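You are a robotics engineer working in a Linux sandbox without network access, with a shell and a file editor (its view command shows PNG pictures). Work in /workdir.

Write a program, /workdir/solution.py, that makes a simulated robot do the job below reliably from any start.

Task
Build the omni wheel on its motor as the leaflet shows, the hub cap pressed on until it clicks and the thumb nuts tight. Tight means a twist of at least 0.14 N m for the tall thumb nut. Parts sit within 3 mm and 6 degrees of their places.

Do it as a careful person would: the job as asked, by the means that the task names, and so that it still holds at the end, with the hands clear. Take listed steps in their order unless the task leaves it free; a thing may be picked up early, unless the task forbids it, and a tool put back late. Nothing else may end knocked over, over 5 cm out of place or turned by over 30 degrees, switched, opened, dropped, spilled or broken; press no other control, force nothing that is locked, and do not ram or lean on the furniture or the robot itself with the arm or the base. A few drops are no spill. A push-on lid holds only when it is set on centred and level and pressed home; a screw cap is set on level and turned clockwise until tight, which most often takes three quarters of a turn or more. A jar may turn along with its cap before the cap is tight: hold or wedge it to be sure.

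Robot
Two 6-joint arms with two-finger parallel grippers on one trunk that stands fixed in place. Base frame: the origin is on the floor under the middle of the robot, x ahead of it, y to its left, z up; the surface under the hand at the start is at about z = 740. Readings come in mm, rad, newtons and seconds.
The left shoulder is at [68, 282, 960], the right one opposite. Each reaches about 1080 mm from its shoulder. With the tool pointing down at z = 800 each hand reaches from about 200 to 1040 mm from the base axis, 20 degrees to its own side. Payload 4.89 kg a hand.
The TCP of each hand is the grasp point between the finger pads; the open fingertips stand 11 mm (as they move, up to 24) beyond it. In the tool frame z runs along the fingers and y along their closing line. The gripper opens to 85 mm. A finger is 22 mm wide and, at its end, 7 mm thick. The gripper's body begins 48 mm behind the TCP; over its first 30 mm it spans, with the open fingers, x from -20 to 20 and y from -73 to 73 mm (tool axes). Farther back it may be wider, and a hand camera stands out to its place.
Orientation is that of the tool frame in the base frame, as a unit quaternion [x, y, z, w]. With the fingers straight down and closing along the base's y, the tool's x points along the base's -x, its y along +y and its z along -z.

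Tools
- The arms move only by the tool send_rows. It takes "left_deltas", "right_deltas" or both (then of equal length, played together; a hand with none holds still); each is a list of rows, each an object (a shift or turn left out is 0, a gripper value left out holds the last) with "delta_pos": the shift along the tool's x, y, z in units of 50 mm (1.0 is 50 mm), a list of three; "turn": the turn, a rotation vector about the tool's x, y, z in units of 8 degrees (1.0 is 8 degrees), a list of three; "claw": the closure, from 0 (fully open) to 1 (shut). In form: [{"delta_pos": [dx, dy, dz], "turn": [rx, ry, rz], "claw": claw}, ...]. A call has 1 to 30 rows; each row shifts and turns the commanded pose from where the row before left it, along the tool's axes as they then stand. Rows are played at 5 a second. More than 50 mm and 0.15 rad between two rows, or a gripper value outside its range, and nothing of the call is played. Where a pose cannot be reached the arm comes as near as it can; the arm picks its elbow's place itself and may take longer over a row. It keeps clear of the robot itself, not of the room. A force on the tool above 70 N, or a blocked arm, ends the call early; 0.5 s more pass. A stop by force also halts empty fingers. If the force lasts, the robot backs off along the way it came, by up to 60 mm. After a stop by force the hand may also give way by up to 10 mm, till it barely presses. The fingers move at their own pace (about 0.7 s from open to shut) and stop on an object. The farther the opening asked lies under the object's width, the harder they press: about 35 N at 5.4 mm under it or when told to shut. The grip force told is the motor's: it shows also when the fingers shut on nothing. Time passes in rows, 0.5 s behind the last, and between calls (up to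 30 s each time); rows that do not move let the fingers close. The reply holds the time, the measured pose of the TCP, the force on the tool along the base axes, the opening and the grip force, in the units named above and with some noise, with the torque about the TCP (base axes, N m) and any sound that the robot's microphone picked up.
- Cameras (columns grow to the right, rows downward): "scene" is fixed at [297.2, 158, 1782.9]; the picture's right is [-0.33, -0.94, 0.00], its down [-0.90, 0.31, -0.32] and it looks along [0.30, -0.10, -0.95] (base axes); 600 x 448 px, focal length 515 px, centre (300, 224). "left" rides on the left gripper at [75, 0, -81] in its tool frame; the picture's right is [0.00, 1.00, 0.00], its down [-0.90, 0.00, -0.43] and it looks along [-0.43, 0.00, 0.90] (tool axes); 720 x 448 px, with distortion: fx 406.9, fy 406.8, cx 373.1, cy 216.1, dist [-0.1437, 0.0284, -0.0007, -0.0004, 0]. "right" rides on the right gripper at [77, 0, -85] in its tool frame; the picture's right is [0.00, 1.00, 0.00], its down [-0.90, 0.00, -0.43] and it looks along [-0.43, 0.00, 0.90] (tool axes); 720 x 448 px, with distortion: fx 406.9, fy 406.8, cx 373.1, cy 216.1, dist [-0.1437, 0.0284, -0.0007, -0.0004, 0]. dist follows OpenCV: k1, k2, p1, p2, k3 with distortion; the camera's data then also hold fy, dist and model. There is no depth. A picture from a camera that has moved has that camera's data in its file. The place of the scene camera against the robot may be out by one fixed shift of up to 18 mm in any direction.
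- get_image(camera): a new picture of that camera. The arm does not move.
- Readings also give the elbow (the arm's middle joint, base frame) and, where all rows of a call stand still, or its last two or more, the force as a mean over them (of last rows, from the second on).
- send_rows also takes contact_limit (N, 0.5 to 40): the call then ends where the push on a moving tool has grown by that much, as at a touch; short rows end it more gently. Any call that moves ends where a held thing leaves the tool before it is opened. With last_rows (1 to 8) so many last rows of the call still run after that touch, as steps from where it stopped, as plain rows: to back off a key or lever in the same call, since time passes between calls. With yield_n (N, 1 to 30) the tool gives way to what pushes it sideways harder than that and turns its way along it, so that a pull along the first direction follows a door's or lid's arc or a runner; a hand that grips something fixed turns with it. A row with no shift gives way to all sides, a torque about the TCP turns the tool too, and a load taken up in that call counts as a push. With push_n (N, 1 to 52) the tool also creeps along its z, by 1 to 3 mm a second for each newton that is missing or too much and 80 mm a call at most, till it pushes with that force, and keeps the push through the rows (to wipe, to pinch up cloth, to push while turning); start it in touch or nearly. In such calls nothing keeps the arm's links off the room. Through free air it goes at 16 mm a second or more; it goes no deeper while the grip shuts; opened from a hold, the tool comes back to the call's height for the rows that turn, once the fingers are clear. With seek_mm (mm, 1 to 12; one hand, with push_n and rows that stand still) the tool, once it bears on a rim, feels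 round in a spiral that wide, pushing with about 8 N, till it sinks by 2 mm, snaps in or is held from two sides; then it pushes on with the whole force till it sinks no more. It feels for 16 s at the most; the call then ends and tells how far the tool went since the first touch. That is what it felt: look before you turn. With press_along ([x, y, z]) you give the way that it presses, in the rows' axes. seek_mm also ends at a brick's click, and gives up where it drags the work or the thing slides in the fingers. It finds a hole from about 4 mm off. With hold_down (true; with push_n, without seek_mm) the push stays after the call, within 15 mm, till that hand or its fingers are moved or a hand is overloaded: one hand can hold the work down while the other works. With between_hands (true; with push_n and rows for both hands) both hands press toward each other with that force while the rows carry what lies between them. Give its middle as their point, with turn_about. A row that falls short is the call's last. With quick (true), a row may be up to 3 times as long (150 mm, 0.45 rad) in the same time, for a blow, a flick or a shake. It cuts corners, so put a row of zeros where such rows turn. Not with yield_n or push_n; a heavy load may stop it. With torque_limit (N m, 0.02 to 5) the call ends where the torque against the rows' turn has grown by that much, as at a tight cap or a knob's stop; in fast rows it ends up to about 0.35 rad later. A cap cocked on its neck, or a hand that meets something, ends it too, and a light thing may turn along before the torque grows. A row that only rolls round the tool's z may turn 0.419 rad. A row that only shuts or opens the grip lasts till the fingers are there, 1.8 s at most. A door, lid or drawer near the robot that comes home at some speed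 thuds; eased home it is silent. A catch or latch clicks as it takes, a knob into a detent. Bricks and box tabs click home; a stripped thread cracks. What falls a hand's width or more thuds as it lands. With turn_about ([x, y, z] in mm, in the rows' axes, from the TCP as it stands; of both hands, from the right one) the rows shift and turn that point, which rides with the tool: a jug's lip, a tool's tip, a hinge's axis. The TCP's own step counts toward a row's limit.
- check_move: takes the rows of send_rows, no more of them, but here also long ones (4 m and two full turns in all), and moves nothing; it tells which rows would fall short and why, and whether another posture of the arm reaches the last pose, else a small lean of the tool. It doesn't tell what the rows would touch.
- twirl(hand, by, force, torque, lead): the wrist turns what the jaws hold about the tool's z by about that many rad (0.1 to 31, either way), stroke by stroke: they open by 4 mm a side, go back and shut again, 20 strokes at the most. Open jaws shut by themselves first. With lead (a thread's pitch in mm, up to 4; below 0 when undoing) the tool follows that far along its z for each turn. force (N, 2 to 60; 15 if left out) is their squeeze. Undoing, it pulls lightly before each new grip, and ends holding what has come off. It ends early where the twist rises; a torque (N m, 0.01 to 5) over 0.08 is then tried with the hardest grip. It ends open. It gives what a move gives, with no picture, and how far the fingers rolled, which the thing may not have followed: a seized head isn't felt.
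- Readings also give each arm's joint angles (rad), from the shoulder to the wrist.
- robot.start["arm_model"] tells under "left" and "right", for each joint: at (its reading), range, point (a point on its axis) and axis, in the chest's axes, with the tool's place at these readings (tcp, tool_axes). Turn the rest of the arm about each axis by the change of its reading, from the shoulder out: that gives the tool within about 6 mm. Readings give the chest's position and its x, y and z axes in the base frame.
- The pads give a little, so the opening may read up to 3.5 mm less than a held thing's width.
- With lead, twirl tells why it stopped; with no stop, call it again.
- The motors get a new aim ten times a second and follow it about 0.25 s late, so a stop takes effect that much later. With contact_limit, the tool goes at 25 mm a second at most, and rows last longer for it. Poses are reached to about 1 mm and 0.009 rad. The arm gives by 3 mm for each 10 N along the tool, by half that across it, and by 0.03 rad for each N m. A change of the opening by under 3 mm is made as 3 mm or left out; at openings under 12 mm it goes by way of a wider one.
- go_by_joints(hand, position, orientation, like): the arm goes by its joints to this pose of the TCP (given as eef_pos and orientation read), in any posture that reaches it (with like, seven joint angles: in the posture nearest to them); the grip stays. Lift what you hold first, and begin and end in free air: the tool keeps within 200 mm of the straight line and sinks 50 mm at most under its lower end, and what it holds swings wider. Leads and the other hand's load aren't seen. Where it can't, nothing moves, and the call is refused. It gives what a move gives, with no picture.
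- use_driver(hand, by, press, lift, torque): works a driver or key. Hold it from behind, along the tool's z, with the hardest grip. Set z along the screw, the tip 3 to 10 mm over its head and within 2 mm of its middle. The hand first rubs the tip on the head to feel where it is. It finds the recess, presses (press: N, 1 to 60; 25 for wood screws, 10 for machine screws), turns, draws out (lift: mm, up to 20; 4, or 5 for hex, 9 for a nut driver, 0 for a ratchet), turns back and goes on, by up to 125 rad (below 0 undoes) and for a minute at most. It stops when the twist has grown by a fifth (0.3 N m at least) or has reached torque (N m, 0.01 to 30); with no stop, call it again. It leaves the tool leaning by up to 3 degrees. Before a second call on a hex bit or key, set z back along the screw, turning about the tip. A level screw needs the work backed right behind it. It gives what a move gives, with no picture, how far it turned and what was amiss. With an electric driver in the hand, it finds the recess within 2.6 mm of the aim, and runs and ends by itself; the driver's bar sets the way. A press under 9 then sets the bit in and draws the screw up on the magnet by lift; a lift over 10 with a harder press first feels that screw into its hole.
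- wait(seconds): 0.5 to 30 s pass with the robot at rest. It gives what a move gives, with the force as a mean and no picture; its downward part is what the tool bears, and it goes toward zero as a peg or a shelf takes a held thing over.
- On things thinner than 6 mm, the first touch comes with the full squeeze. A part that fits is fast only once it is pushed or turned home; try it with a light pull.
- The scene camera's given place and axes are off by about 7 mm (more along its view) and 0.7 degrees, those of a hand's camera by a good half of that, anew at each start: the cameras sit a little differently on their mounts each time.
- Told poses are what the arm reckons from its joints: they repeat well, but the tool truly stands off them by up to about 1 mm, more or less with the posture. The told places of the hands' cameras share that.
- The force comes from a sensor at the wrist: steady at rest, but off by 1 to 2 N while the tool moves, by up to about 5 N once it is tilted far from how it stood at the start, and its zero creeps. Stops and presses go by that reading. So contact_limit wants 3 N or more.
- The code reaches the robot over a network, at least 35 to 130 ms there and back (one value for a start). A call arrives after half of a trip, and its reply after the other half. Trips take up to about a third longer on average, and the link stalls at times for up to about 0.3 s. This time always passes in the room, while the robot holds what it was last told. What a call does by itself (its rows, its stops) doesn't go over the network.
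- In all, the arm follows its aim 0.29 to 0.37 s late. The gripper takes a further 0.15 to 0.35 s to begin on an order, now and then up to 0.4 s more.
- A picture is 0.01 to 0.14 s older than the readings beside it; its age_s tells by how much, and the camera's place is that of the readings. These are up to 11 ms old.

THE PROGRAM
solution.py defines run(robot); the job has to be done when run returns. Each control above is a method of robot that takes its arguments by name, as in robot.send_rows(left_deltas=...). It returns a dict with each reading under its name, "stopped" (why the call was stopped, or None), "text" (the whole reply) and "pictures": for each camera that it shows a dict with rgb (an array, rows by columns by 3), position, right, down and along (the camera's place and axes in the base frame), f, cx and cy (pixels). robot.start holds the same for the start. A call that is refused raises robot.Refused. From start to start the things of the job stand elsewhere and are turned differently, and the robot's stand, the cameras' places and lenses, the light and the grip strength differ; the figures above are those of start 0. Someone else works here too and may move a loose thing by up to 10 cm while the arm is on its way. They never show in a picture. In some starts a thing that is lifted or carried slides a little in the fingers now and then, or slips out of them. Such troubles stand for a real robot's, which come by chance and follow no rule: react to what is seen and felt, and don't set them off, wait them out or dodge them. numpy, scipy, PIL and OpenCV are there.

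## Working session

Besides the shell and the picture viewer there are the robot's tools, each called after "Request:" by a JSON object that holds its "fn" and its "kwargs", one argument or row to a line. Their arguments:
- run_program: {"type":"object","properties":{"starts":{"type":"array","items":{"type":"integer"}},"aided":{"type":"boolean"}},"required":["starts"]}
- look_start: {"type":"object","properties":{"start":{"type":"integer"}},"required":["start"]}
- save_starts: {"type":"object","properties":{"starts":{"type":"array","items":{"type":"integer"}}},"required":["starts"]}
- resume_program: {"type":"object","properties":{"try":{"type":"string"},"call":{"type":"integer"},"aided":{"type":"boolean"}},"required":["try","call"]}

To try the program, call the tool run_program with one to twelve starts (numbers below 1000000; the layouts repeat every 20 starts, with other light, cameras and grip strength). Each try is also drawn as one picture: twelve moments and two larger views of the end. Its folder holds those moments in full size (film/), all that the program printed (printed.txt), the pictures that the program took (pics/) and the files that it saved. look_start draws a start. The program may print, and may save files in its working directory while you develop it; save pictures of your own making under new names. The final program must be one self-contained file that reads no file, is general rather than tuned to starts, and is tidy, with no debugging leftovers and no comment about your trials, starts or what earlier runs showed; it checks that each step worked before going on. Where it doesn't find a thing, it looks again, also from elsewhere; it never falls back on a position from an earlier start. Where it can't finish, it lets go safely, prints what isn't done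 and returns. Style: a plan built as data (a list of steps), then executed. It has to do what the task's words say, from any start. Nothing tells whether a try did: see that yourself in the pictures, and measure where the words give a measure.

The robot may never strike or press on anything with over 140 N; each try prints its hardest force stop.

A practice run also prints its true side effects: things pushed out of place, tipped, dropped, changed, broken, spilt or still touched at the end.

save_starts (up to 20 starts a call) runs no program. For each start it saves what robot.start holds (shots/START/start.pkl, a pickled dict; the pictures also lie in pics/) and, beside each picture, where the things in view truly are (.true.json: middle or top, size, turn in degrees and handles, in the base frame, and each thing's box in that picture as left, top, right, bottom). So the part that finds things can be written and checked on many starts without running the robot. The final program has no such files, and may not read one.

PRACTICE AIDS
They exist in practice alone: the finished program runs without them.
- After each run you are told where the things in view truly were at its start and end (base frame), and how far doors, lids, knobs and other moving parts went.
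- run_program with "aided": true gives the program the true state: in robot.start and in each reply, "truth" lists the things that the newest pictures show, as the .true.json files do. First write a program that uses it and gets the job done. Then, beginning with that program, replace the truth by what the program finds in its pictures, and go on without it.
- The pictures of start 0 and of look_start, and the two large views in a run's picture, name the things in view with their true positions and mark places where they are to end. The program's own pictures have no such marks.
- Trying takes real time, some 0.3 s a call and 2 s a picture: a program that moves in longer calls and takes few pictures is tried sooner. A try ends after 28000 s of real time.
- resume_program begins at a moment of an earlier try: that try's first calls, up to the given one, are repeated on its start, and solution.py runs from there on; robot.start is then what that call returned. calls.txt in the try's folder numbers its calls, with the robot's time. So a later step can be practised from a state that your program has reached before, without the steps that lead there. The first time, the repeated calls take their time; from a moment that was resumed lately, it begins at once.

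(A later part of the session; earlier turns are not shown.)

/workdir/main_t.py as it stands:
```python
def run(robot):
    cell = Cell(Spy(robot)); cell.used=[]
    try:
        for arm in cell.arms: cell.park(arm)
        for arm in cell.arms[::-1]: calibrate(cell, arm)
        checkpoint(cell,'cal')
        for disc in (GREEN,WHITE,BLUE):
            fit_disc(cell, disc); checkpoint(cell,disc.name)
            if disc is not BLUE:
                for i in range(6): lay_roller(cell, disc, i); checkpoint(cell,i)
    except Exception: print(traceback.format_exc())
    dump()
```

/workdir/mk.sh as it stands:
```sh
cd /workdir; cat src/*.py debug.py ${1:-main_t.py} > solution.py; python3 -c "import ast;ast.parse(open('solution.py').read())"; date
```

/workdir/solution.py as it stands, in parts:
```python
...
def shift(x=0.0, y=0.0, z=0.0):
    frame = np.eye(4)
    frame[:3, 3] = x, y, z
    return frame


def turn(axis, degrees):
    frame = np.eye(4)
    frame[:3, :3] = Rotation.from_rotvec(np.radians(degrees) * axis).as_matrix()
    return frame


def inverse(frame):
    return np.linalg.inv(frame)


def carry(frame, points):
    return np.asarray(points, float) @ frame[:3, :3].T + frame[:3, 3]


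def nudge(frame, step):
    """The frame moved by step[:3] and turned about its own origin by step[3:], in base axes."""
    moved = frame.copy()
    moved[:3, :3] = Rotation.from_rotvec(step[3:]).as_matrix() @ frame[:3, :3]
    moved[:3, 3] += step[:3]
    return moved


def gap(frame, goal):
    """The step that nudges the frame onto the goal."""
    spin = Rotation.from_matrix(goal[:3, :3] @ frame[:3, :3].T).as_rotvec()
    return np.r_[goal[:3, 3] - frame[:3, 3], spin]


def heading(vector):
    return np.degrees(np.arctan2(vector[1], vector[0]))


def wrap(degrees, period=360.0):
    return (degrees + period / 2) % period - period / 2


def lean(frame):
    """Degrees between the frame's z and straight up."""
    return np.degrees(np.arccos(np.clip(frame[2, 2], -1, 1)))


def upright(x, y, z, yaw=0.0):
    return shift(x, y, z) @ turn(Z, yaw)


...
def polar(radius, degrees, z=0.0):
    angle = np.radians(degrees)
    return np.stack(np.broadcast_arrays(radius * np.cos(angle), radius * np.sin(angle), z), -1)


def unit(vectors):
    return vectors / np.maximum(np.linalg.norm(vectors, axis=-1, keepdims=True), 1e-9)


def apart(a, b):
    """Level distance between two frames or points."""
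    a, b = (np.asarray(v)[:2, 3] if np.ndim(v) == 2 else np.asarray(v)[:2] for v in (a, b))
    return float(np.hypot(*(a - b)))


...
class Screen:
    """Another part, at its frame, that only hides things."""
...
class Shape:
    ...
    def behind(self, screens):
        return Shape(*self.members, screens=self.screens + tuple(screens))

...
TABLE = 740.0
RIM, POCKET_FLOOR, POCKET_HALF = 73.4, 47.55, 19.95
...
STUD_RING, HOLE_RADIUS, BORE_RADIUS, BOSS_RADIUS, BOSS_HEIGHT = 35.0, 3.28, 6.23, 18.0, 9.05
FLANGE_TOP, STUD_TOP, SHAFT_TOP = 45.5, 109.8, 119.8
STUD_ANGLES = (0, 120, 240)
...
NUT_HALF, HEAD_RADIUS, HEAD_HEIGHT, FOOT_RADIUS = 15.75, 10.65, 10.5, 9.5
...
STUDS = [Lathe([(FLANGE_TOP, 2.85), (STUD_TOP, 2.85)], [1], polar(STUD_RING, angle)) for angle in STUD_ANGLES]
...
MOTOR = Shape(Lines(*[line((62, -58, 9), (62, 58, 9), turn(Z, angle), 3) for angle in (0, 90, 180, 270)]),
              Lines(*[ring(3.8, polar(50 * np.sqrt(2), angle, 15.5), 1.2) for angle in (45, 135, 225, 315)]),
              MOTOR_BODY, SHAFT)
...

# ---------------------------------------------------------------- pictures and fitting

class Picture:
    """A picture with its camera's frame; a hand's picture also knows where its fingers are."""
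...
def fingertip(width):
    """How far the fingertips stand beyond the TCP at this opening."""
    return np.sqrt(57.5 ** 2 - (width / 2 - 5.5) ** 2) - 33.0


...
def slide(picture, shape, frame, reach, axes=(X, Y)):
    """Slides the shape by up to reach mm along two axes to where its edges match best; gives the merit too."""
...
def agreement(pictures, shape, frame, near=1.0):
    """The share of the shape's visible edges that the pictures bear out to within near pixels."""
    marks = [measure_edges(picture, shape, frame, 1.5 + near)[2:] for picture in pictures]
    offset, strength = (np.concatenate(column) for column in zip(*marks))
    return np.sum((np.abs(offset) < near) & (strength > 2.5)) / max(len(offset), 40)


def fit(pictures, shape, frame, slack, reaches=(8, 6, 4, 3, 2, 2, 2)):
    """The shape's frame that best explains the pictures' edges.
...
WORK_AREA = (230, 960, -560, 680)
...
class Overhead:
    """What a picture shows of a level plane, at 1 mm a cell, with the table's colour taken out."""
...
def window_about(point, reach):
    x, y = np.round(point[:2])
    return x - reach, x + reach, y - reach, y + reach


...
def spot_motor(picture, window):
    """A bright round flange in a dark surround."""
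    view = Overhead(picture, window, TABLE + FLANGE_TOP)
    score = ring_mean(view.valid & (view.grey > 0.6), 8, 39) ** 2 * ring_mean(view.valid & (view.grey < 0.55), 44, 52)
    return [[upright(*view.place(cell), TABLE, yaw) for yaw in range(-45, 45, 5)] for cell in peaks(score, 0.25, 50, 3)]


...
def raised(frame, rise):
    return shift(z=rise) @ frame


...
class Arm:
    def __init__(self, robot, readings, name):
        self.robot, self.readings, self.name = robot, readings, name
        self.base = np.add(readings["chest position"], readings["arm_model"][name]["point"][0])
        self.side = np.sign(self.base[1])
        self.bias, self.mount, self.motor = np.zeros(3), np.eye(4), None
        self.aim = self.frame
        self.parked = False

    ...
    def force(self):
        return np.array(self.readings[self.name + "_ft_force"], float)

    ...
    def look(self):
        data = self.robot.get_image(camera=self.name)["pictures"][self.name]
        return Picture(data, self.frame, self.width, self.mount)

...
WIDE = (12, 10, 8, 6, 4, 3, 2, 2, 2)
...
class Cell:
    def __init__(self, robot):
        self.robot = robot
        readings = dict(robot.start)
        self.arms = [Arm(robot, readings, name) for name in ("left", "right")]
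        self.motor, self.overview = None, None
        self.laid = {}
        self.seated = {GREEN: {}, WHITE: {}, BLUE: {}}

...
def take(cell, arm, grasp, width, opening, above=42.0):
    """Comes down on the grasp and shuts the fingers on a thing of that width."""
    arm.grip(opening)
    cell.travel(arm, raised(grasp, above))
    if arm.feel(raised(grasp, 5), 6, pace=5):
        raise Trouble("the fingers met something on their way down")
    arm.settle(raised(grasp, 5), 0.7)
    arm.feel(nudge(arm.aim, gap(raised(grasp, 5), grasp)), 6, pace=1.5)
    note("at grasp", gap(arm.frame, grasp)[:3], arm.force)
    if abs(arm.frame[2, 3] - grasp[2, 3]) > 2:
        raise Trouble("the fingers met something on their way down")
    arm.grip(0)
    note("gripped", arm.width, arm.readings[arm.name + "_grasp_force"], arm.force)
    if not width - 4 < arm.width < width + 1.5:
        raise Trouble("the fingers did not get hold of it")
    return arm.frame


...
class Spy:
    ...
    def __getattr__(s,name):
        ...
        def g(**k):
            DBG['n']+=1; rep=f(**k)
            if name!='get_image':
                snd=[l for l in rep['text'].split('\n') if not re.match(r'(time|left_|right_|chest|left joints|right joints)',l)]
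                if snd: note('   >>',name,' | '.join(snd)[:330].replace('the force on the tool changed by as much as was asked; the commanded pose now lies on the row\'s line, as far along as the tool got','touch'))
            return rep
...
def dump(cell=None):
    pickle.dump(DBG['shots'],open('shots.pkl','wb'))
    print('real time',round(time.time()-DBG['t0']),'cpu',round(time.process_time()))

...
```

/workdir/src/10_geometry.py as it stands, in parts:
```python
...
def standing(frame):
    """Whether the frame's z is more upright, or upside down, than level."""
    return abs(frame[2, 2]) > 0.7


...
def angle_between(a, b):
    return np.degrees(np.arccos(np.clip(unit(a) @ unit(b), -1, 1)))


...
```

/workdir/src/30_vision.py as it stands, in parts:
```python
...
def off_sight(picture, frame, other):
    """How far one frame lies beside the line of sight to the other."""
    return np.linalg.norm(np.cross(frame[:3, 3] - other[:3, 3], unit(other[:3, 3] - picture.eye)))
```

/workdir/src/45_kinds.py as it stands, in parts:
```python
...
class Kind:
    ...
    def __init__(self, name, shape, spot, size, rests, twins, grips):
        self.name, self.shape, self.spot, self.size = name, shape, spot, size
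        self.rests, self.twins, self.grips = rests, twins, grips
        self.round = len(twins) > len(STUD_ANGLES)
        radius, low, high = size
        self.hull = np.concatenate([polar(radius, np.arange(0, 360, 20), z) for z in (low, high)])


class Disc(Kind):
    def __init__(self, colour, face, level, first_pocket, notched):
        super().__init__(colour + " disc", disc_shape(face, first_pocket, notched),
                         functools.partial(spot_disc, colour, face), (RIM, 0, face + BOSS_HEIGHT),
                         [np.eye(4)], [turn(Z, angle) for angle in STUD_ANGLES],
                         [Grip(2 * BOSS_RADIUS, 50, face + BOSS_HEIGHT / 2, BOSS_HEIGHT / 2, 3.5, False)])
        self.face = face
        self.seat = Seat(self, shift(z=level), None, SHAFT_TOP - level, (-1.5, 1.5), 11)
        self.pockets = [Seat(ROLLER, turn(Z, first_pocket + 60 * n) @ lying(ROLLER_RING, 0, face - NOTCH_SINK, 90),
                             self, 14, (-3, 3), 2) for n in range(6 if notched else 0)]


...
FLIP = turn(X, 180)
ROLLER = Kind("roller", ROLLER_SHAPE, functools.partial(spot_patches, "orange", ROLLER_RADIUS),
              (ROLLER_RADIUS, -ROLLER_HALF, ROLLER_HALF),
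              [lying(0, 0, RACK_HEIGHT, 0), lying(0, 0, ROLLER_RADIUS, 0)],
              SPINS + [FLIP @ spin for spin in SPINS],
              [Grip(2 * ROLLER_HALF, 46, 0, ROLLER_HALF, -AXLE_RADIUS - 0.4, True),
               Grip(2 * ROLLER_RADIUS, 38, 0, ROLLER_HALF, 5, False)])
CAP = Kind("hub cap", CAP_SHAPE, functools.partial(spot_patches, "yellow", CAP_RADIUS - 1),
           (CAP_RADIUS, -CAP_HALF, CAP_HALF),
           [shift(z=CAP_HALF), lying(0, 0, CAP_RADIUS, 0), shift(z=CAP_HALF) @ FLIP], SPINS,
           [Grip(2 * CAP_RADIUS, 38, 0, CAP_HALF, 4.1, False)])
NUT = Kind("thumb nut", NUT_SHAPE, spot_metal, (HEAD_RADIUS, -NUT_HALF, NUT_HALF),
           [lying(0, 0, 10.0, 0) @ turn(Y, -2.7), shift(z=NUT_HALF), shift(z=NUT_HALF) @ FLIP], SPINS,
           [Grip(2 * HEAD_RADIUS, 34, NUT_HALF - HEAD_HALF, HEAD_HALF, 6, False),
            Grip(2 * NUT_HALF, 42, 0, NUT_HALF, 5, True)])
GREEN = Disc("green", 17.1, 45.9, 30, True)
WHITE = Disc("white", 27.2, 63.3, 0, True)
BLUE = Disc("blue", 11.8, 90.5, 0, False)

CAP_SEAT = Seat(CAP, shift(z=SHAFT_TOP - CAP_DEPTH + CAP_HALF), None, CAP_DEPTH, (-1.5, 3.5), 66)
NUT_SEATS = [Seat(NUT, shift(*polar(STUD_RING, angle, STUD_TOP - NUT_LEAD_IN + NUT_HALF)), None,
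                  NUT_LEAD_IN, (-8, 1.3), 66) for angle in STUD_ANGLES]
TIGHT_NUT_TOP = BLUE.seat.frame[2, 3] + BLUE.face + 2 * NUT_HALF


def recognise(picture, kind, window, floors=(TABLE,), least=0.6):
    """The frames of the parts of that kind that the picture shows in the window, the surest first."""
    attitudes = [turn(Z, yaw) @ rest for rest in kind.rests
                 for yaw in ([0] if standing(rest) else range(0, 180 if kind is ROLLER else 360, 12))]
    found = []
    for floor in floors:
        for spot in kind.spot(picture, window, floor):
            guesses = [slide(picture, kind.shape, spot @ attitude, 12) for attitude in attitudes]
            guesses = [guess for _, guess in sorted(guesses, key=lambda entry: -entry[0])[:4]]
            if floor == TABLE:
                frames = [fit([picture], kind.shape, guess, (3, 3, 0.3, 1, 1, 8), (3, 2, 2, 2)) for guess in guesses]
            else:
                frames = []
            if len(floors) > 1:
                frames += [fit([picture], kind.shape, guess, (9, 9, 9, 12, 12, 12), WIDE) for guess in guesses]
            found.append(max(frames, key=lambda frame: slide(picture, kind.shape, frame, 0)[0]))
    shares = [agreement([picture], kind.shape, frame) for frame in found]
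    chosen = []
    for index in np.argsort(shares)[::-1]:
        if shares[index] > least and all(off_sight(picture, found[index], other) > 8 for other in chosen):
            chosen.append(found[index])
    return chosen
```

```bash
cd /workdir && python3 - <<'E'
def sub(path,a,b,count=1):
    s=open(path).read()
    assert a in s,(path,a)
    open(path,'w').write(s.replace(a,b,count))
sub('src/45_kinds.py','''        self.hull = np.concatenate([polar(radius, np.arange(0, 360, 20), z) for z in (low, high)])
''','''        self.hull = np.concatenate([polar(radius, np.arange(0, 360, 20), z) for z in (low, high)])

    def posts(self, frame):
        """Upright cylinders (x, y, radius, top) that cover the part."""
        radius, low, high = self.size
        if standing(frame):
            return [(*frame[:2, 3], radius, carry(frame, self.hull)[:, 2].max())]
        along = max(high - radius, 0) * np.array([-Z, 0 * Z, Z])
        return [(x, y, radius, z + radius) for x, y, z in carry(frame, along)]

    def rests_on_table(self, frame):
        return any(abs(frame[2, 3] - TABLE - rest[2, 3]) < 1 and abs(lean(frame) - lean(rest)) < 3
                   for rest in self.rests)
''')
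sub('src/45_kinds.py','''self, 14, (-3, 3), 2) for n in range(6 if notched else 0)]
''','''self, 14, (-2.5, 2.5), 2) for n in range(6 if notched else 0)]

    def posts(self, frame):
        x, y, z = frame[:3, 3]
        return [(x, y, RIM, z + self.face), (x, y, BOSS_RADIUS, z + self.face + BOSS_HEIGHT)]
''')
sub('src/45_kinds.py','''            if floor == TABLE:
                frames = [fit([picture], kind.shape, guess, (3, 3, 0.3, 1, 1, 8), (3, 2, 2, 2)) for guess in guesses]
            else:
                frames = []
            if len(floors) > 1:
                frames += [fit([picture], kind.shape, guess, (9, 9, 9, 12, 12, 12), WIDE) for guess in guesses]
''','''            frames = [fit([picture], kind.shape, guess, (3, 3, 0.1, 0.3, 0.3, 8), (3, 2, 2, 2)) for guess in guesses]
            if len(floors) > 1:
                frames += [fit([picture], kind.shape, guess, (9, 9, 9, 12, 12, 12), WIDE) for guess in guesses]
''')
sub('src/45_kinds.py','''BLUE = Disc("blue", 11.8, 90.5, 0, False)
''','''BLUE = Disc("blue", 11.8, 90.5, 0, False)
DISCS = (GREEN, WHITE, BLUE)
''')
sub('src/45_kinds.py','''TIGHT_NUT_TOP = BLUE.seat.frame[2, 3] + BLUE.face + 2 * NUT_HALF
''','')
E
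cat > src/50_arm.py <<'E'
# ---------------------------------------------------------------- the arms

DOWN = turn(Y, 180)
LENS_SLANT = 25.5
LENS = shift(76, 0, -83) @ turn(Z, 90) @ turn(X, -LENS_SLANT)
OPEN, PAD_HALF = 85.0, 11.5
TOOL_LENGTH, WRIST_LINK, WRIST_OFFSET, WRIST_RADIUS, FULL_STRETCH = 242.0, 100.0, 133.0, 60.0, 815.0

# What a hand holds: the part's frame in the tool's frame is held, and it was taken at the tool frame origin.
Load = collections.namedtuple("Load", "kind grip held origin")
# spare is the room left to the arm's nearest limit, and yaw is counted on past half a turn as the wrist rolls.
Posture = collections.namedtuple("Posture", "spare stretch roll yaw wrist_joints")


class Trouble(Exception):
    """A try at a step went wrong; the step is begun anew from what can be seen."""


def pointing_down(point, yaw, pitch=0.0):
    """A tool frame with its camera behind the heading yaw, and the fingers swung ahead by pitch."""
    return upright(*point, yaw) @ turn(Y, -pitch) @ DOWN


def tool_lean(frame):
    return lean(frame @ DOWN)


def row_between(start, goal):
    local = gap(np.eye(4), inverse(start) @ goal)
    return {"delta_pos": (local[:3] / 50).tolist(), "turn": (np.degrees(local[3:]) / 8).tolist()}


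@functools.lru_cache(maxsize=None)
def hand_points(width):
    """Points all over the hand at this opening, in the tool's frame."""
    tip, half = fingertip(width), width / 2
    boxes = [((-PAD_HALF, half, tip - 38), (PAD_HALF, half + 8, tip), 4),
             ((-12, half + 5, tip - 42), (12, half + 14, tip - 6), 5),
             ((-19, 0, tip - 70), (19, half + 38, tip - 38), 10),
             ((-21, 0, -103), (21, 74, tip - 70), 14),
             ((-38, 0, -250), (38, 38, -100), 20),
             ((-57, 0, -122), (-30, 20, -82), 14),
             ((60, 0, -118), (99, 25, -82), 14)]
    grids = [itertools.product(*[np.linspace(a, b, int((b - a) / step) + 2) for a, b in zip(low, high)])
             for low, high, step in boxes]
    points = np.array(list(itertools.chain(*grids)))
    return np.concatenate([points, points * (1, -1, 1)])


class Arm:
    """One arm. aim is its commanded tool frame; mount and motor are what its camera has learnt."""

    def __init__(self, robot, readings, name):
        self.robot, self.readings, self.name = robot, readings, name
        self.base = np.add(readings["chest position"], readings["arm_model"][name]["point"][0])
        self.side = np.sign(self.base[1])
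        self.bias, self.mount, self.motor = np.zeros(3), np.eye(4), None
        self.aim, self.load, self.parked, self.sounds = self.frame, None, False, []

    @property
    def frame(self):
        frame = shift(*(self.readings[self.name + "_eef_pos"] + self.bias))
        frame[:3, :3] = Rotation.from_quat(self.readings[self.name + "_orientation"]).as_matrix()
        return frame

    @property
    def width(self):
        return self.readings[self.name + "_width"]

    def azimuth(self, point):
        return heading(np.subtract(point[:2], self.base[:2]))

    def posture(self, frame):
        wrist = frame[:3, 3] - TOOL_LENGTH * frame[:3, 2]
        distance = max(apart(wrist, self.base), WRIST_OFFSET)
        plane = self.azimuth(wrist) + self.side * np.degrees(np.arcsin(WRIST_OFFSET / distance))
        ahead, sideways = polar(1.0, plane), polar(1.0, plane + 90)
        link = unit(np.cross(frame[:3, 2], sideways))
        bend = 90 - abs(angle_between(frame[:3, 2], sideways) - 90)
        inner = wrist - WRIST_LINK * link
        stretch = np.hypot((inner - self.base) @ ahead, inner[2] - self.base[2])
        roll = heading(-link @ frame[:3, :2])
        yaw = plane + roll + wrap(heading(frame[:3, 1]) - 90 - plane - roll)
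        spare = min(FULL_STRETCH - stretch, stretch - 200, distance - 180, 2 * (160 - abs(roll)), 3 * (bend - 22))
        joints = np.array([wrist, inner, inner + self.side * WRIST_OFFSET * sideways])
        return Posture(spare, stretch, roll, yaw, joints)

    def body(self, frame, width):
        """Points all over the hand and the wrist at this tool frame."""
        shell = WRIST_RADIUS * np.array([X, -X, Y, -Y, -Z])
        wrist = (self.posture(frame).wrist_joints[:, None] + shell).reshape(-1, 3)
        return np.concatenate([carry(frame, hand_points(round(width))), wrist])

    def within_reach(self, frame):
        """The frame, drawn in as far as the arm's length demands."""
        for _ in range(25):
            if self.posture(frame).stretch > FULL_STRETCH - 3:
                frame = shift(*polar(-5.0, self.azimuth(frame[:3, 3]))) @ frame
        return frame

    def way(self, start, goal, pace):
        """Tool frames from start to goal, one row apart."""
        yaws = self.posture(start).yaw, self.posture(goal).yaw
        first, last = turn(Z, -yaws[0]) @ start, turn(Z, -yaws[1]) @ goal
        tipping, stride = gap(first, last), goal[:3, 3] - start[:3, 3]
        swing = abs(yaws[1] - yaws[0]) + np.degrees(np.linalg.norm(tipping[3:]))
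        count = max(1, int(np.ceil(max(np.linalg.norm(stride) / pace, swing / 7.5) - 0.02)))
        frames = []
        for share in np.linspace(0, 1, count + 1):
            frames.append(turn(Z, np.interp(share, (0, 1), yaws)) @ nudge(first, share * tipping))
            frames[-1][:3, 3] = start[:3, 3] + share * stride
        return frames

    def call(self, control, **arguments):
        """Works one of the robot's controls; gives why it was stopped, if it was."""
        reply = getattr(self.robot, control)(**arguments)
        self.readings.update(reply)
        self.sounds += re.findall(r"heard: (.*)", reply["text"])
        if reply["stopped"]:
            self.aim = self.frame
        if self.load and abs(self.width - self.load.grip.width) > 4.5:
            raise Trouble(f"the {self.load.kind.name} slipped")
        return reply["stopped"]

    def send(self, rows, **options):
        for first in range(0, len(rows), 30):
            stopped = self.call("send_rows", **{self.name + "_deltas": rows[first:first + 30]}, **options)
            if stopped:
                return stopped
        return None

    def follow(self, goals, pace, rest=0, **options):
        rows, start = [], self.aim
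        for goal in goals:
            way = self.way(self.aim, goal, pace)
            rows += [row_between(a, b) for a, b in zip(way, way[1:])]
            self.aim = goal
        self.parked = False
        stopped = self.send(rows + [{}] * rest, **options)
        miss = gap(self.aim, self.frame)
        if np.linalg.norm(miss[:3]) > 6:
            self.aim = self.frame
        elif np.linalg.norm(gap(start, self.aim)[:3]) > 40 and not options:
            self.aim = nudge(self.aim, 0.5 * miss)
        return stopped

    def move(self, *goals, pace=48.0):
        """Goes through these tool frames in free air."""
        stopped = self.follow(goals, pace, rest=1)
        if stopped:
            raise Trouble(stopped)
        if np.linalg.norm(gap(self.frame, goals[-1])[:3]) > 6:
            raise Trouble(f"the {self.name} arm fell short")

    def feel_down(self, depth, limit, pace):
        """Goes slowly down by depth; true if something pushed back with limit newtons first."""
        stopped = self.follow([raised(self.aim, -depth)], pace, contact_limit=limit)
        if stopped and "as much as was asked" not in stopped:
            raise Trouble(stopped)
        return bool(stopped)

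    def settle(self, goal, tolerance):
        """Goes to a nearby goal and nudges the tool until it reads within tolerance of it."""
        for gain in (1.0, 0.8, 0.8, 0.8, 0.8, 0.8, 0.8):
            miss = gap(self.frame, goal)
            if np.abs(miss[:3] @ goal[:3, :3]).max() <= tolerance and np.linalg.norm(miss[3:]) < 0.008:
                return
            self.move(nudge(self.aim, gain * miss), pace=8)

    def grip(self, width):
        self.send([{"claw": float(np.clip(1 - width / OPEN, 0, 1))}])

    def release(self):
        """Opens a little and draws the fingers up clear of what they held."""
        self.load = None
        self.grip(self.width + 7.5)
        self.move(raised(self.aim, 14), pace=7)

    def look(self):
        data = self.robot.get_image(camera=self.name)["pictures"][self.name]
        return Picture(data, self.frame, self.width, self.mount)


E
cat > src/60_cell.py <<'E'
# ---------------------------------------------------------------- the work cell

CLUTTER = 50.0
STATIONS = [(x, y, TABLE) for y in (-300, -30, 240, 510) for x in (430, 720)]

# A place to look for a part; one that is astray may lie anyhow and on top of other things.
Lead = collections.namedtuple("Lead", "point astray")


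def roof(points, posts, margin):
    """The height of the posts, grown by margin, under each point."""
    x, y, radius, top = np.reshape(posts, (-1, 4)).T
    over = np.hypot(points[:, :1] - x, points[:, 1:2] - y) < radius + margin
    return np.where(over, top + margin, TABLE).max(axis=1, initial=TABLE)


class Cell:
    """The robot and all that is known of the table."""

    def __init__(self, robot):
        readings = dict(robot.start)
        self.robot = robot
        self.arms = {name: Arm(robot, readings, name) for name in ("left", "right")}
        self.motor = None
        self.back = WORK_AREA[1]  # the hands stay short of this x, and so of the leaflet
        self.overview, self.overview_shift = None, np.eye(4)
        self.leads = collections.defaultdict(list)
        self.filled = {}  # seat: the frame of its part on the motor, as it was seen
        self.begun = set()  # seats that may hold a part
        self.spurned = []  # grasps that failed

    def arms_for(self, point):
        """The arms, the better one first, for work between this point and the motor."""
        return sorted(self.arms.values(), key=lambda arm: max(apart(arm.base, point), apart(arm.base, self.motor)))

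    def seat_frame(self, arm, seat):
        return arm.motor @ (self.filled[seat.disc.seat] if seat.disc else np.eye(4)) @ seat.frame

    def screened(self, arm, shape, frame):
        """The shape at this frame, without the edges that other parts on the wheel or in the hand hide."""
        parts = [(seat.kind, arm.motor @ place) for seat, place in self.filled.items()]
        parts += [(arm.load.kind, arm.frame @ arm.load.held)] if arm.load else []
        return shape.behind(Screen(kind.shape, inverse(frame) @ other) for kind, other in parts
                            if np.linalg.norm(other[:3, 3] - frame[:3, 3]) > 10)

    def posts(self):
        """Upright cylinders (x, y, radius, top) that cover the motor and all that is on it."""
        if self.motor is None:
            return [(0, 0, 2000, TABLE + SHAFT_TOP)]
        own = [((0, 0, PLATE_TOP), 66), ((0, 0, FLANGE_TOP), 44), ((0, 0, SHAFT_TOP), 6)]
        own += [(polar(70.0, angle, 16.0), 18) for angle in (45, 135, 225, 315)]
        own += [(polar(STUD_RING, angle, STUD_TOP), 3) for angle in STUD_ANGLES]
        tops = carry(self.motor, [top for top, _ in own])
        posts = [(x, y, radius, z) for (x, y, z), (_, radius) in zip(tops, own)]
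        for seat in self.begun:
            if seat in self.filled or not seat.disc:
                posts += seat.kind.posts(self.motor @ self.filled.get(seat, seat.frame))
        return posts

    def hides(self, eye, point):
        """Whether the wheel stands between the eye and a point on the table."""
        if self.motor is None or apart(point, self.motor) < RIM + 5:
            return False
        sight = point + np.arange(25, 400, 8)[:, None] * unit(eye - point)
        return bool((sight[:, 2] < roof(sight, self.posts(), 8)).any())

    def clear(self, points, posts, margin, spot, clutter=CLUTTER, trust=0.0):
        """Whether the points keep off the posts, the table, unknown clutter round the spot, and the back.

        Within trust of the spot there is known to be room beyond the back.
        """
        away = np.hypot(*(points[:, :2] - spot[:2]).T)
        ground = TABLE + np.clip(0.6 * (away - 40), 0.5, clutter)
        wall = TABLE + 5 * (points[:, 0] - self.back) * (away > trust)
        return bool((points[:, 2] > np.max([ground, wall, roof(points, posts, margin)], axis=0)).all())

    def travel(self, arm, goal):
        """Goes straight up, low over all that is on the way, and straight down to the goal."""
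        for other in self.arms.values():
            if other is not arm:
                self.park(other)
        self.cross(arm, goal)

    def cross(self, arm, goal):
        way, posts, heights = arm.way(arm.aim, goal, 42), self.posts(), []
        for frame in way:
            points = arm.body(frame, arm.width)
            if arm.load:
                points = np.concatenate([points, carry(frame @ arm.load.held, arm.load.kind.hull)])
            needed = np.maximum(roof(points, posts, 22) - 10, TABLE + CLUTTER)
            heights.append(frame[2, 3] + (needed - points[:, 2]).max())
        heights = ndimage.maximum_filter1d(heights, 3, mode="nearest")
        way = [arm.within_reach(raised(frame, max(0.0, height - frame[2, 3]))) for frame, height in zip(way, heights)]
        arm.move(way[0], *way, way[-1], goal)

    def park(self, arm):
        if not arm.parked:
            self.cross(arm, pointing_down((400, 560 * arm.side, TABLE + 280), 0))
            arm.parked = True

    def view(self, arm, point, yaw, distance, slant=LENS_SLANT, unlike=None):
        """A picture of the point, from as near to the wish as the arm, the room and the sight allow.

        With unlike, it is taken from quite another direction than that picture.
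        """
        point, posts = np.asarray(point, float), self.posts()
        changes = itertools.product(range(-180, 180, 20), (0, -10, 10, 20, 30), (0, 40, 90))
        for swing, tip, retreat in sorted(changes, key=lambda change: np.abs(change) @ (0.4, 1, 0.3)):
            frame = pointing_down((0, 0, 0), yaw + swing, slant + tip - LENS_SLANT)
            frame[:3, 3] = point - carry(frame @ LENS, (distance + retreat) * Z)
            eye = (frame @ LENS)[:3, 3]
            if unlike is not None and angle_between(eye - point, unlike.eye - point) < 28:
                continue
            if (arm.posture(frame).spare > 5 and not self.hides(eye, point)
                    and self.clear(arm.body(frame, OPEN) - 10 * Z, posts, 5, point)):
                self.travel(arm, frame)
                if arm.width < OPEN - 4:
                    arm.grip(OPEN)
                return arm.look()
        raise Trouble(f"the {arm.name} hand cannot look there")

    def look_over(self):
        """Takes the fixed camera's picture of the table, with both arms out of the way."""
        for arm in self.arms.values():
            self.park(arm)
        self.overview = Picture(self.robot.get_image(camera="scene")["pictures"]["scene"])
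        self.overview.frame = self.overview_shift @ self.overview.told
        return self.overview

    def free_spot(self, arm):
        """A bare stretch of table between the motor and this arm."""
        view = Overhead(self.look_over(), WORK_AREA, TABLE)
        bare = view.valid & (np.abs(view.grey - cv2.GaussianBlur(view.grey, (0, 0), 6)) < 0.07)
        bare &= (np.abs(view.grey - 1) < 0.25) & (np.ptp(view.rgb, axis=-1) < 0.2)
        room = ndimage.distance_transform_edt(np.pad(cv2.medianBlur(bare.astype(np.uint8), 3), 1))[1:-1, 1:-1]
        places = view.place(np.moveaxis(np.indices(room.shape), 0, -1))
        wish = self.motor[:2, 3] + 220 * unit(arm.base[:2] - self.motor[:2, 3])
        score = np.minimum(room, 90) - 0.15 * np.linalg.norm(places - wish, axis=-1)
        score[np.linalg.norm(places - self.motor[:2, 3], axis=-1) < 170] = -np.inf
        return np.r_[places.reshape(-1, 2)[score.argmax()], TABLE]


E
cat > src/65_calibrate.py <<'E'
# ---------------------------------------------------------------- finding the motor

def motor_in(picture, window):
    level, free = (20, 20, 20, 0.1, 0.1, 10), (20, 20, 20, 5, 5, 10)
    for spot in spot_motor(picture, window):
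        frames = [spot @ turn(Z, yaw) for yaw in range(-45, 45, 5)]
        for reaches, keep in ((WIDE[:3], 3), (WIDE, 1)):
            frames = [fit([picture], MOTOR, frame, level, reaches) for frame in frames]
            frames = sorted(frames, key=lambda frame: -agreement([picture], MOTOR, frame))[:keep]
        frame = fit([picture], MOTOR, frames[0], free)
        if agreement([picture], MOTOR, frame) > 0.6:
            return frame
    return None


def hand_eye(pictures, seen):
    """The camera's offset from its told place, and the motor's frame, from several sightings."""
    local = [inverse(picture.frame) @ frame for picture, frame in zip(pictures, seen)]
    noise = np.array([0.25, 0.25, 0.3, 0.004, 0.004, 0.002])

    def unpack(values):
        return nudge(np.eye(4), values[:6]), upright(*values[6:])

    def misses(values):
        mount, motor = unpack(values)
        gaps = [gap(picture.told @ mount @ frame, motor) / noise for picture, frame in zip(pictures, local)]
        return np.r_[np.ravel(gaps), (values[8] - TABLE) / 0.3, values[:3] / 15, values[3:6] / 0.03]

    first = np.r_[np.zeros(6), seen[0][:3, 3], heading(seen[0][:3, 0])]
    return unpack(optimize.least_squares(misses, first, loss="soft_l1", x_scale="jac").x)


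def reading_bias(pictures):
    """The level offset between the told camera places and the told tool places."""
    rows = np.concatenate([np.c_[picture.tool[:3, :3], np.eye(3)[:, :2]] for picture in pictures])
    offsets = np.concatenate([picture.told[:3, 3] - picture.tool[:3, 3] for picture in pictures])
    return np.r_[np.linalg.lstsq(rows, offsets, rcond=None)[0][3:], 0.0]


def survey(cell):
    """Finds the motor, and how far back the parts lie."""
    overview = cell.look_over()
    discs = [spot for disc in DISCS for spot in disc.spot(overview, WORK_AREA, TABLE)[:1]]
    spots = [spot[:3, 3] for spot in spot_motor(overview, WORK_AREA)]
    for point in spots + STATIONS:
        arm = min(cell.arms.values(), key=lambda arm: apart(arm.base, point))
        motor = motor_in(cell.view(arm, point + FLANGE_TOP * Z, 0, 310, 20), window_about(point, 200))
        if motor is not None:
            break
    else:
        raise Trouble("the motor is not to be seen")
    for spot in spots:
        if apart(spot, motor) < 45:
            cell.overview_shift = shift(*(motor[:2, 3] - spot[:2]))
    overview.frame = cell.overview_shift @ overview.told
    cell.motor = upright(*motor[:2, 3], TABLE, heading(motor[:3, 0]))
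    cell.back = max([(cell.overview_shift @ disc)[0, 3] + RIM for disc in discs] + [motor[0, 3] + 2 * RIM])
    for kind in DISCS + (ROLLER, CAP):
        cell.leads[kind] = leads_in_overview(cell, kind)
    note("motor", cell.motor, "shift", cell.overview_shift[:2, 3], "back", cell.back, {k.name: len(v) for k, v in cell.leads.items()})


def calibrate(cell, name):
    """Learns how the hand's camera sits, and where the studs stand, by looking at the motor from all round."""
    arm, pictures, seen = cell.arms[name], [], []
    for yaw, slant, distance in ((0, 20, 310), (-85, 25, 235), (0, 42, 245), (85, 25, 235), (40, 12, 225)):
        picture = cell.view(arm, cell.motor[:3, 3] + FLANGE_TOP * Z, -arm.side * yaw, distance, slant)
        frame = motor_in(picture, window_about(cell.motor[:3, 3], 110))
        if frame is not None:
            pictures.append(picture)
            seen.append(frame @ turn(Z, 90 * np.round(wrap(heading(cell.motor[:3, 0]) - heading(frame[:3, 0])) / 90)))
    if len(pictures) < 4:
        raise Trouble("the motor was lost from sight")
    arm.mount, motor = hand_eye(pictures, seen)
    for picture in pictures:
        picture.frame = picture.told @ arm.mount
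    if agreement(pictures, MOTOR, motor) < 0.6:
        raise Trouble("the sightings of the motor do not agree")
    angle = max(range(-60, 60, 2), key=lambda angle: agreement(pictures[1:], STUDS, motor @ turn(Z, angle), 2.0))
    motor = fit(pictures, STUDS, motor @ turn(Z, angle), (0.02, 0.02, 0.02, 0.01, 0.01, 3), (3, 2, 2))
    for other in cell.arms.values():
        if other.motor is not None:
            motor = motor @ turn(Z, 120 * np.round(wrap(heading(other.motor[:3, 0]) - heading(motor[:3, 0])) / 120))
    bias = reading_bias(pictures)
    arm.bias, arm.aim = arm.bias + bias, shift(*bias) @ arm.aim
    cell.motor = arm.motor = motor
    note(arm.name, "mount", arm.mount, "motor", motor, "bias", bias, [agreement([p], MOTOR, motor) for p in pictures])


E
cat > src/70_fetch.py <<'E'
# ---------------------------------------------------------------- finding a loose part

def leads_in_overview(cell, kind):
    """Where the fixed camera saw parts of that kind; those near the motor go first, while the wheel is low."""
    points = [spot[:3, 3] for spot in kind.spot(cell.overview, WORK_AREA, TABLE)]
    if kind.round:
        points.sort(key=lambda point: (min(apart(point, cell.motor), 150), point[1]))
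    if cell.filled:
        points = [point for point in points if apart(point, cell.motor) > RIM + 5
                  and not cell.hides(cell.overview.eye, point)]
    return [Lead(point, False) for point in points]


def leads_from_above(cell, kind, point, yaw):
    """Where a hand's camera, from high above the point, sees parts of that kind."""
    arm = min(cell.arms.values(), key=lambda arm: apart(arm.base, point))
    picture = cell.view(arm, point, yaw, 370, 20)
    frames = recognise(picture, kind, WORK_AREA, least=0.5)
    note("sweep", point, [(f[:2, 3].round(), round(agreement([picture], kind.shape, f), 2)) for f in frames])
    return [Lead(frame[:3, 3], False) for frame in frames if apart(frame, cell.motor) > RIM]


def search(cell, kind):
    """Gives leads: the remembered ones, those of a new overview, and those of a sweep over the table."""
    leads = cell.leads[kind]

    def used_up(more):
        leads.extend(more)
        while leads:
            yield leads.pop(0)

    yield from used_up([])
    if kind is not NUT:
        cell.look_over()
        yield from used_up(leads_in_overview(cell, kind))
    round_wheel = [(carry(cell.motor, polar(130.0, angle)), angle + 180) for angle in (-90, 180, 90, 0)]
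    stations = [(np.array(station), 0) for station in STATIONS]
    for point, yaw in stations[:4] + round_wheel + stations[4:]:
        yield from used_up(leads_from_above(cell, kind, point, yaw))
    cell.look_over()
    doubtful = leads_in_overview(cell, kind) + [Lead(cell.motor[:3, 3] + FLANGE_TOP * Z, True)]
    yield from used_up(lead._replace(astray=True) for lead in doubtful)


def floors_near(cell, point):
    """The heights at which a part that has gone astray near this point may lie."""
    floors = [TABLE, TABLE + 12, TABLE + 26]
    if apart(point, cell.motor) < 180:
        top = max([FLANGE_TOP] + [cell.filled[disc.seat][2, 3] + disc.face
                                  for disc in DISCS if disc.seat in cell.filled])
        floors += list(TABLE + np.arange(top - 15, SHAFT_TOP, 15))
    return floors


def look_again(cell, arm, kind, first, frame, distance):
    """The part's frame from this picture and a second one from another side; None if they don't bear it out."""
    point = frame[:3, 3]
    second = cell.view(arm, point, arm.azimuth(point), distance, unlike=first)
    sight = unit(point - first.eye)
    axes = sight, unit(np.cross(sight, point - second.eye))
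    frames = [fit([first, second], kind.shape, slide(second, kind.shape, guess, 10, axes)[1],
                  (5, 5, 5, 10, 10, 10), (4, 3, 2, 2, 2)) for guess in (frame, frame @ FLIP)]
    frame = max(frames, key=lambda frame: agreement([first, second], kind.shape, frame))
    shares = [agreement([picture], kind.shape, frame) for picture in (first, second)]
    note("two views", frame, heading(frame[:3, 2]), shares, [agreement([first, second], kind.shape, f) for f in frames])
    return frame if min(shares) > 0.55 and np.mean(shares) > 0.65 else None


def examine(cell, arm, kind, lead):
    """Looks closely at a lead. Gives the frame of the nearest loose part and posts for its neighbours, or None."""
    point, distance = lead.point, 185 + 0.6 * kind.size[0]
    floors = floors_near(cell, point) if lead.astray else (TABLE,)
    seated = [arm.motor @ frame for seat, frame in cell.filled.items() if seat.kind is kind]
    for attempt in range(3):
        picture = cell.view(arm, point, arm.azimuth(point), distance + 60 * (lead.astray and not attempt))
        frames = [frame for frame in recognise(picture, kind, window_about(point, 140), floors, 0.55)
                  if all(off_sight(picture, frame, other) > 5 for other in seated)]
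        note("examine", kind.name, point, lead.astray, [(f[:3, 3].round(1), round(agreement([picture], kind.shape, f), 2)) for f in frames])
        if not frames:
            return None
        frame, *others = sorted(frames, key=lambda frame: apart(frame, point))
        centred, point = apart(frame, point) < 35, frame[:3, 3]
        if not centred:
            continue
        if kind is NUT or not kind.rests_on_table(frame) or agreement([picture], kind.shape, frame) < 0.8:
            frame = look_again(cell, arm, kind, picture, frame, distance)
        if frame is not None:
            return frame, [post for other in others for post in kind.posts(other)]
    return None


# ---------------------------------------------------------------- choosing a grasp

# The part is taken at the tool frame grasp and let go at the tool frame place.
Route = collections.namedtuple("Route", "effort grip grasp place")


def squared(frame):
    """A lying round part's frame, spun about its axis so that its x points down."""
    return frame if standing(frame) else frame @ turn(Z, heading(-frame[2, :2]))


def grasps_of(kind, frame, grips):
    """Gives each grip and tool frame that takes the part with the fingertips clear of what it rests on."""
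    pitches = (0, 15, -15, 25, -25, 30, -30, 35, -35, 45, -45) if kind.round else (0, 3, 6, 10)
    for grip in grips:
        stand = frame @ shift(z=grip.at)
        if not standing(frame):
            stand, room, yaws = stand @ turn(Y, -90), kind.size[0], (90, 270) if grip.ends else (0, 180)
        elif not grip.ends:
            stand, room = stand if frame[2, 2] > 0 else stand @ FLIP, grip.half
            yaws = range(0, 360, 20 if kind.round else 60)
        else:
            continue
        for yaw, pitch in itertools.product(yaws, pitches):
            sine, cosine = np.sin(np.radians(pitch)), np.cos(np.radians(pitch))
            offset = 0 if grip.ends else 6 * sine
            beyond = min(grip.beyond, (room - 1.2 - (PAD_HALF - abs(offset)) * abs(sine)) / cosine)
            yield grip, stand @ pointing_down((0, 0, 0), yaw, pitch) @ shift(-offset, 0, beyond - fingertip(grip.width))


def effort(arm, frame):
    """How awkward this tool frame is for the arm; without end where it is out of reach."""
    posture = arm.posture(frame)
    if posture.spare < 1:
        return np.inf
    return (tool_lean(frame) / 12) ** 2 + abs(posture.roll) / 40 + max(0, 30 - posture.spare) / 15


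def plan_route(cell, arm, kind, frame, neighbours, grips, goals, most_lean, clutter=CLUTTER):
    """The easiest way with room to spare to take the part from its frame to one of the goals, or None."""
    options = []
    for grip, grasp in grasps_of(kind, frame, grips):
        failures = sum(np.linalg.norm(gap(grasp, other) * np.repeat([1, 25], 3)) < 8 for other in cell.spurned)
        camera_over_part = grasp[2, 0] > 0.2
        options.append((effort(arm, grasp) + 15 * failures + 4 * camera_over_part, grip, grasp))
    posts, best = cell.posts(), Route(np.inf, None, None, None)
    for margin, penalty in ((7, 0), (3, 10), (0.5, 25)):
        grown = posts + [(x, y, radius + 1 - margin, top - margin) for x, y, radius, top in neighbours]

        def roomy(tool, grip, spot, clutter):
            return cell.clear(arm.body(tool, grip.opening), grown, margin, spot[:3, 3], clutter, trust=90)

        for cost, grip, grasp in sorted(options, key=lambda option: option[0]):
            if cost + penalty >= best.effort or not roomy(grasp, grip, frame, CLUTTER):
                continue
            for goal in goals:
                place = goal @ inverse(frame) @ grasp
                total = cost + penalty + effort(arm, place) if tool_lean(place) <= most_lean else np.inf
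                if total < best.effort and (tool_lean(place) < 12 or roomy(place, grip, goal, clutter)):
                    best = Route(total, grip, grasp, place)
    return best if best.grip else None


# ---------------------------------------------------------------- taking and putting down

def come_down(cell, arm, grasp, opening):
    """Brings the open fingers down round a thing, feeling for anything in their way."""
    arm.grip(opening)
    cell.travel(arm, raised(grasp, 32))
    if not arm.feel_down(27, 6, pace=5):
        arm.settle(raised(grasp, 5), 0.7)
        arm.feel_down(arm.frame[2, 3] - grasp[2, 3], 6, pace=1.5)
    note("at grasp", gap(arm.frame, grasp)[:3], arm.readings[arm.name + "_ft_force"])
    if abs(arm.frame[2, 3] - grasp[2, 3]) > 2:
        raise Trouble("the fingers met something on their way down")


def take(cell, arm, kind, frame, route):
    grip = route.grip
    note("route", route.effort, "grasp", route.grasp, "place", route.place, "lean", tool_lean(route.grasp), tool_lean(route.place))
    cell.spurned.append(route.grasp)
    come_down(cell, arm, route.grasp, grip.opening)
    arm.grip(0)
    note("gripped", arm.width, arm.readings[arm.name + "_grasp_force"], arm.readings[arm.name + "_ft_force"])
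    if not grip.width - 3.5 < arm.width < grip.width + 1.5:
        raise Trouble(f"the fingers did not get hold of the {kind.name}")
    cell.spurned.pop()
    held = inverse(arm.frame) @ frame
    arm.load = Load(kind, grip, shift(y=-carry(held, grip.at * Z)[1]) @ held, arm.frame)
    arm.move(raised(arm.aim, 16), pace=8)


def put_down(cell, arm, place):
    """Sets the load down on the table and keeps a lead to it."""
    kind, point = arm.load.kind, (place @ arm.load.held)[:3, 3]
    cell.travel(arm, raised(place, 24))
    arm.feel_down(30, 4, pace=2)
    arm.release()
    cell.leads[kind].insert(0, Lead(point, True))


def relay(cell, arm, kind, frame, neighbours):
    """Moves a part that cannot be seated from where it lies to a bare spot, turned for an easy grasp."""
    spot = cell.free_spot(arm)
    goals = [upright(*spot, arm.azimuth(spot) + 180 + swing) @ rest @ twin for swing in (0, -40, 40)
             for rest in kind.rests if lean(rest) < 135 for twin in kind.twins]
    route = plan_route(cell, arm, kind, frame, neighbours, kind.grips, goals, 50, clutter=15)
    note("relay to", spot, route is not None)
    if route:
        take(cell, arm, kind, frame, route)
        put_down(cell, arm, route.place)
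    return route is not None


def fetch(cell, seat):
    """Finds a part for the seat and picks it up. Gives the arm and the tool frame that seats the part."""
    kind, relays = seat.kind, 0
    for lead in search(cell, kind):
        for arm in cell.arms_for(lead.point):
            sighting = examine(cell, arm, kind, lead) if apart(arm.base, lead.point) < 1050 else None
            if sighting is None:
                break
            frame, neighbours = squared(sighting[0]), sighting[1]
            goals = [cell.seat_frame(arm, seat) @ twin for twin in kind.twins]
            route = plan_route(cell, arm, kind, frame, neighbours, kind.grips[:1], goals, seat.lean)
            try:
                if route:
                    take(cell, arm, kind, frame, route)
                    return arm, route.place
                relays += 1
                if relays <= 4 and relay(cell, arm, kind, frame, neighbours):
                    break
            except Trouble:
                cell.leads[kind].insert(0, Lead(frame[:3, 3], True))
                raise
    raise Trouble(f"no {kind.name} to be had")


E
cat > src/80_steps.py <<'E'
# ---------------------------------------------------------------- seating a part

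WIGGLES = ((0, 0), (0, 0), (1.2, 0), (-1.2, 0), (0, 0.9), (0, -0.9), (2.4, 0), (-2.4, 0))


def review_load(arm, picture):
    """Measures how the part sits in the fingers; true if it has slid since it was last known."""
    kind, expected, axes = arm.load.kind, picture.tool @ arm.load.held, picture.tool[:3, :3]
    near = fit([picture], kind.shape, expected, (1, 0.5, 0.1, 0.3, 0.3, 0.3), (4, 3, 2, 2), axes)
    guesses = [expected, slide(picture, kind.shape, expected, 10, axes.T[1:])[1]]
    slack = (3, 0.5, 3, 0.5, 10, 0.5) if kind.round else (9, 9, 9, 9, 9, 9)
    far = max((fit([picture], kind.shape, guess, slack, WIDE, axes) for guess in guesses),
              key=lambda frame: agreement([picture], kind.shape, frame))
    shares = [agreement([picture], kind.shape, frame) for frame in (near, far)]
    slid = shares[1] > shares[0] + 0.12 or np.linalg.norm(gap(expected, near)[:3]) > 1.6
    note("in hand", slid, shares, "near", in_axes(gap(expected, near), axes), "far", in_axes(gap(expected, far), axes), "width", arm.width)
    if max(shares) < 0.5:
        raise Trouble(f"the {kind.name} is not to be seen in the fingers")
    arm.load = arm.load._replace(held=inverse(picture.tool) @ (far if slid or not kind.round else near))
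    return slid


def wheel_shift(cell, arm, picture):
    """How far the picture shows the wheel off its known place; it makes up for the arm's own error there."""
    disc = [disc for disc in DISCS if disc.seat in cell.filled][-1]
    known = arm.motor @ cell.filled[disc.seat]
    shape = cell.screened(arm, disc.shape, known)
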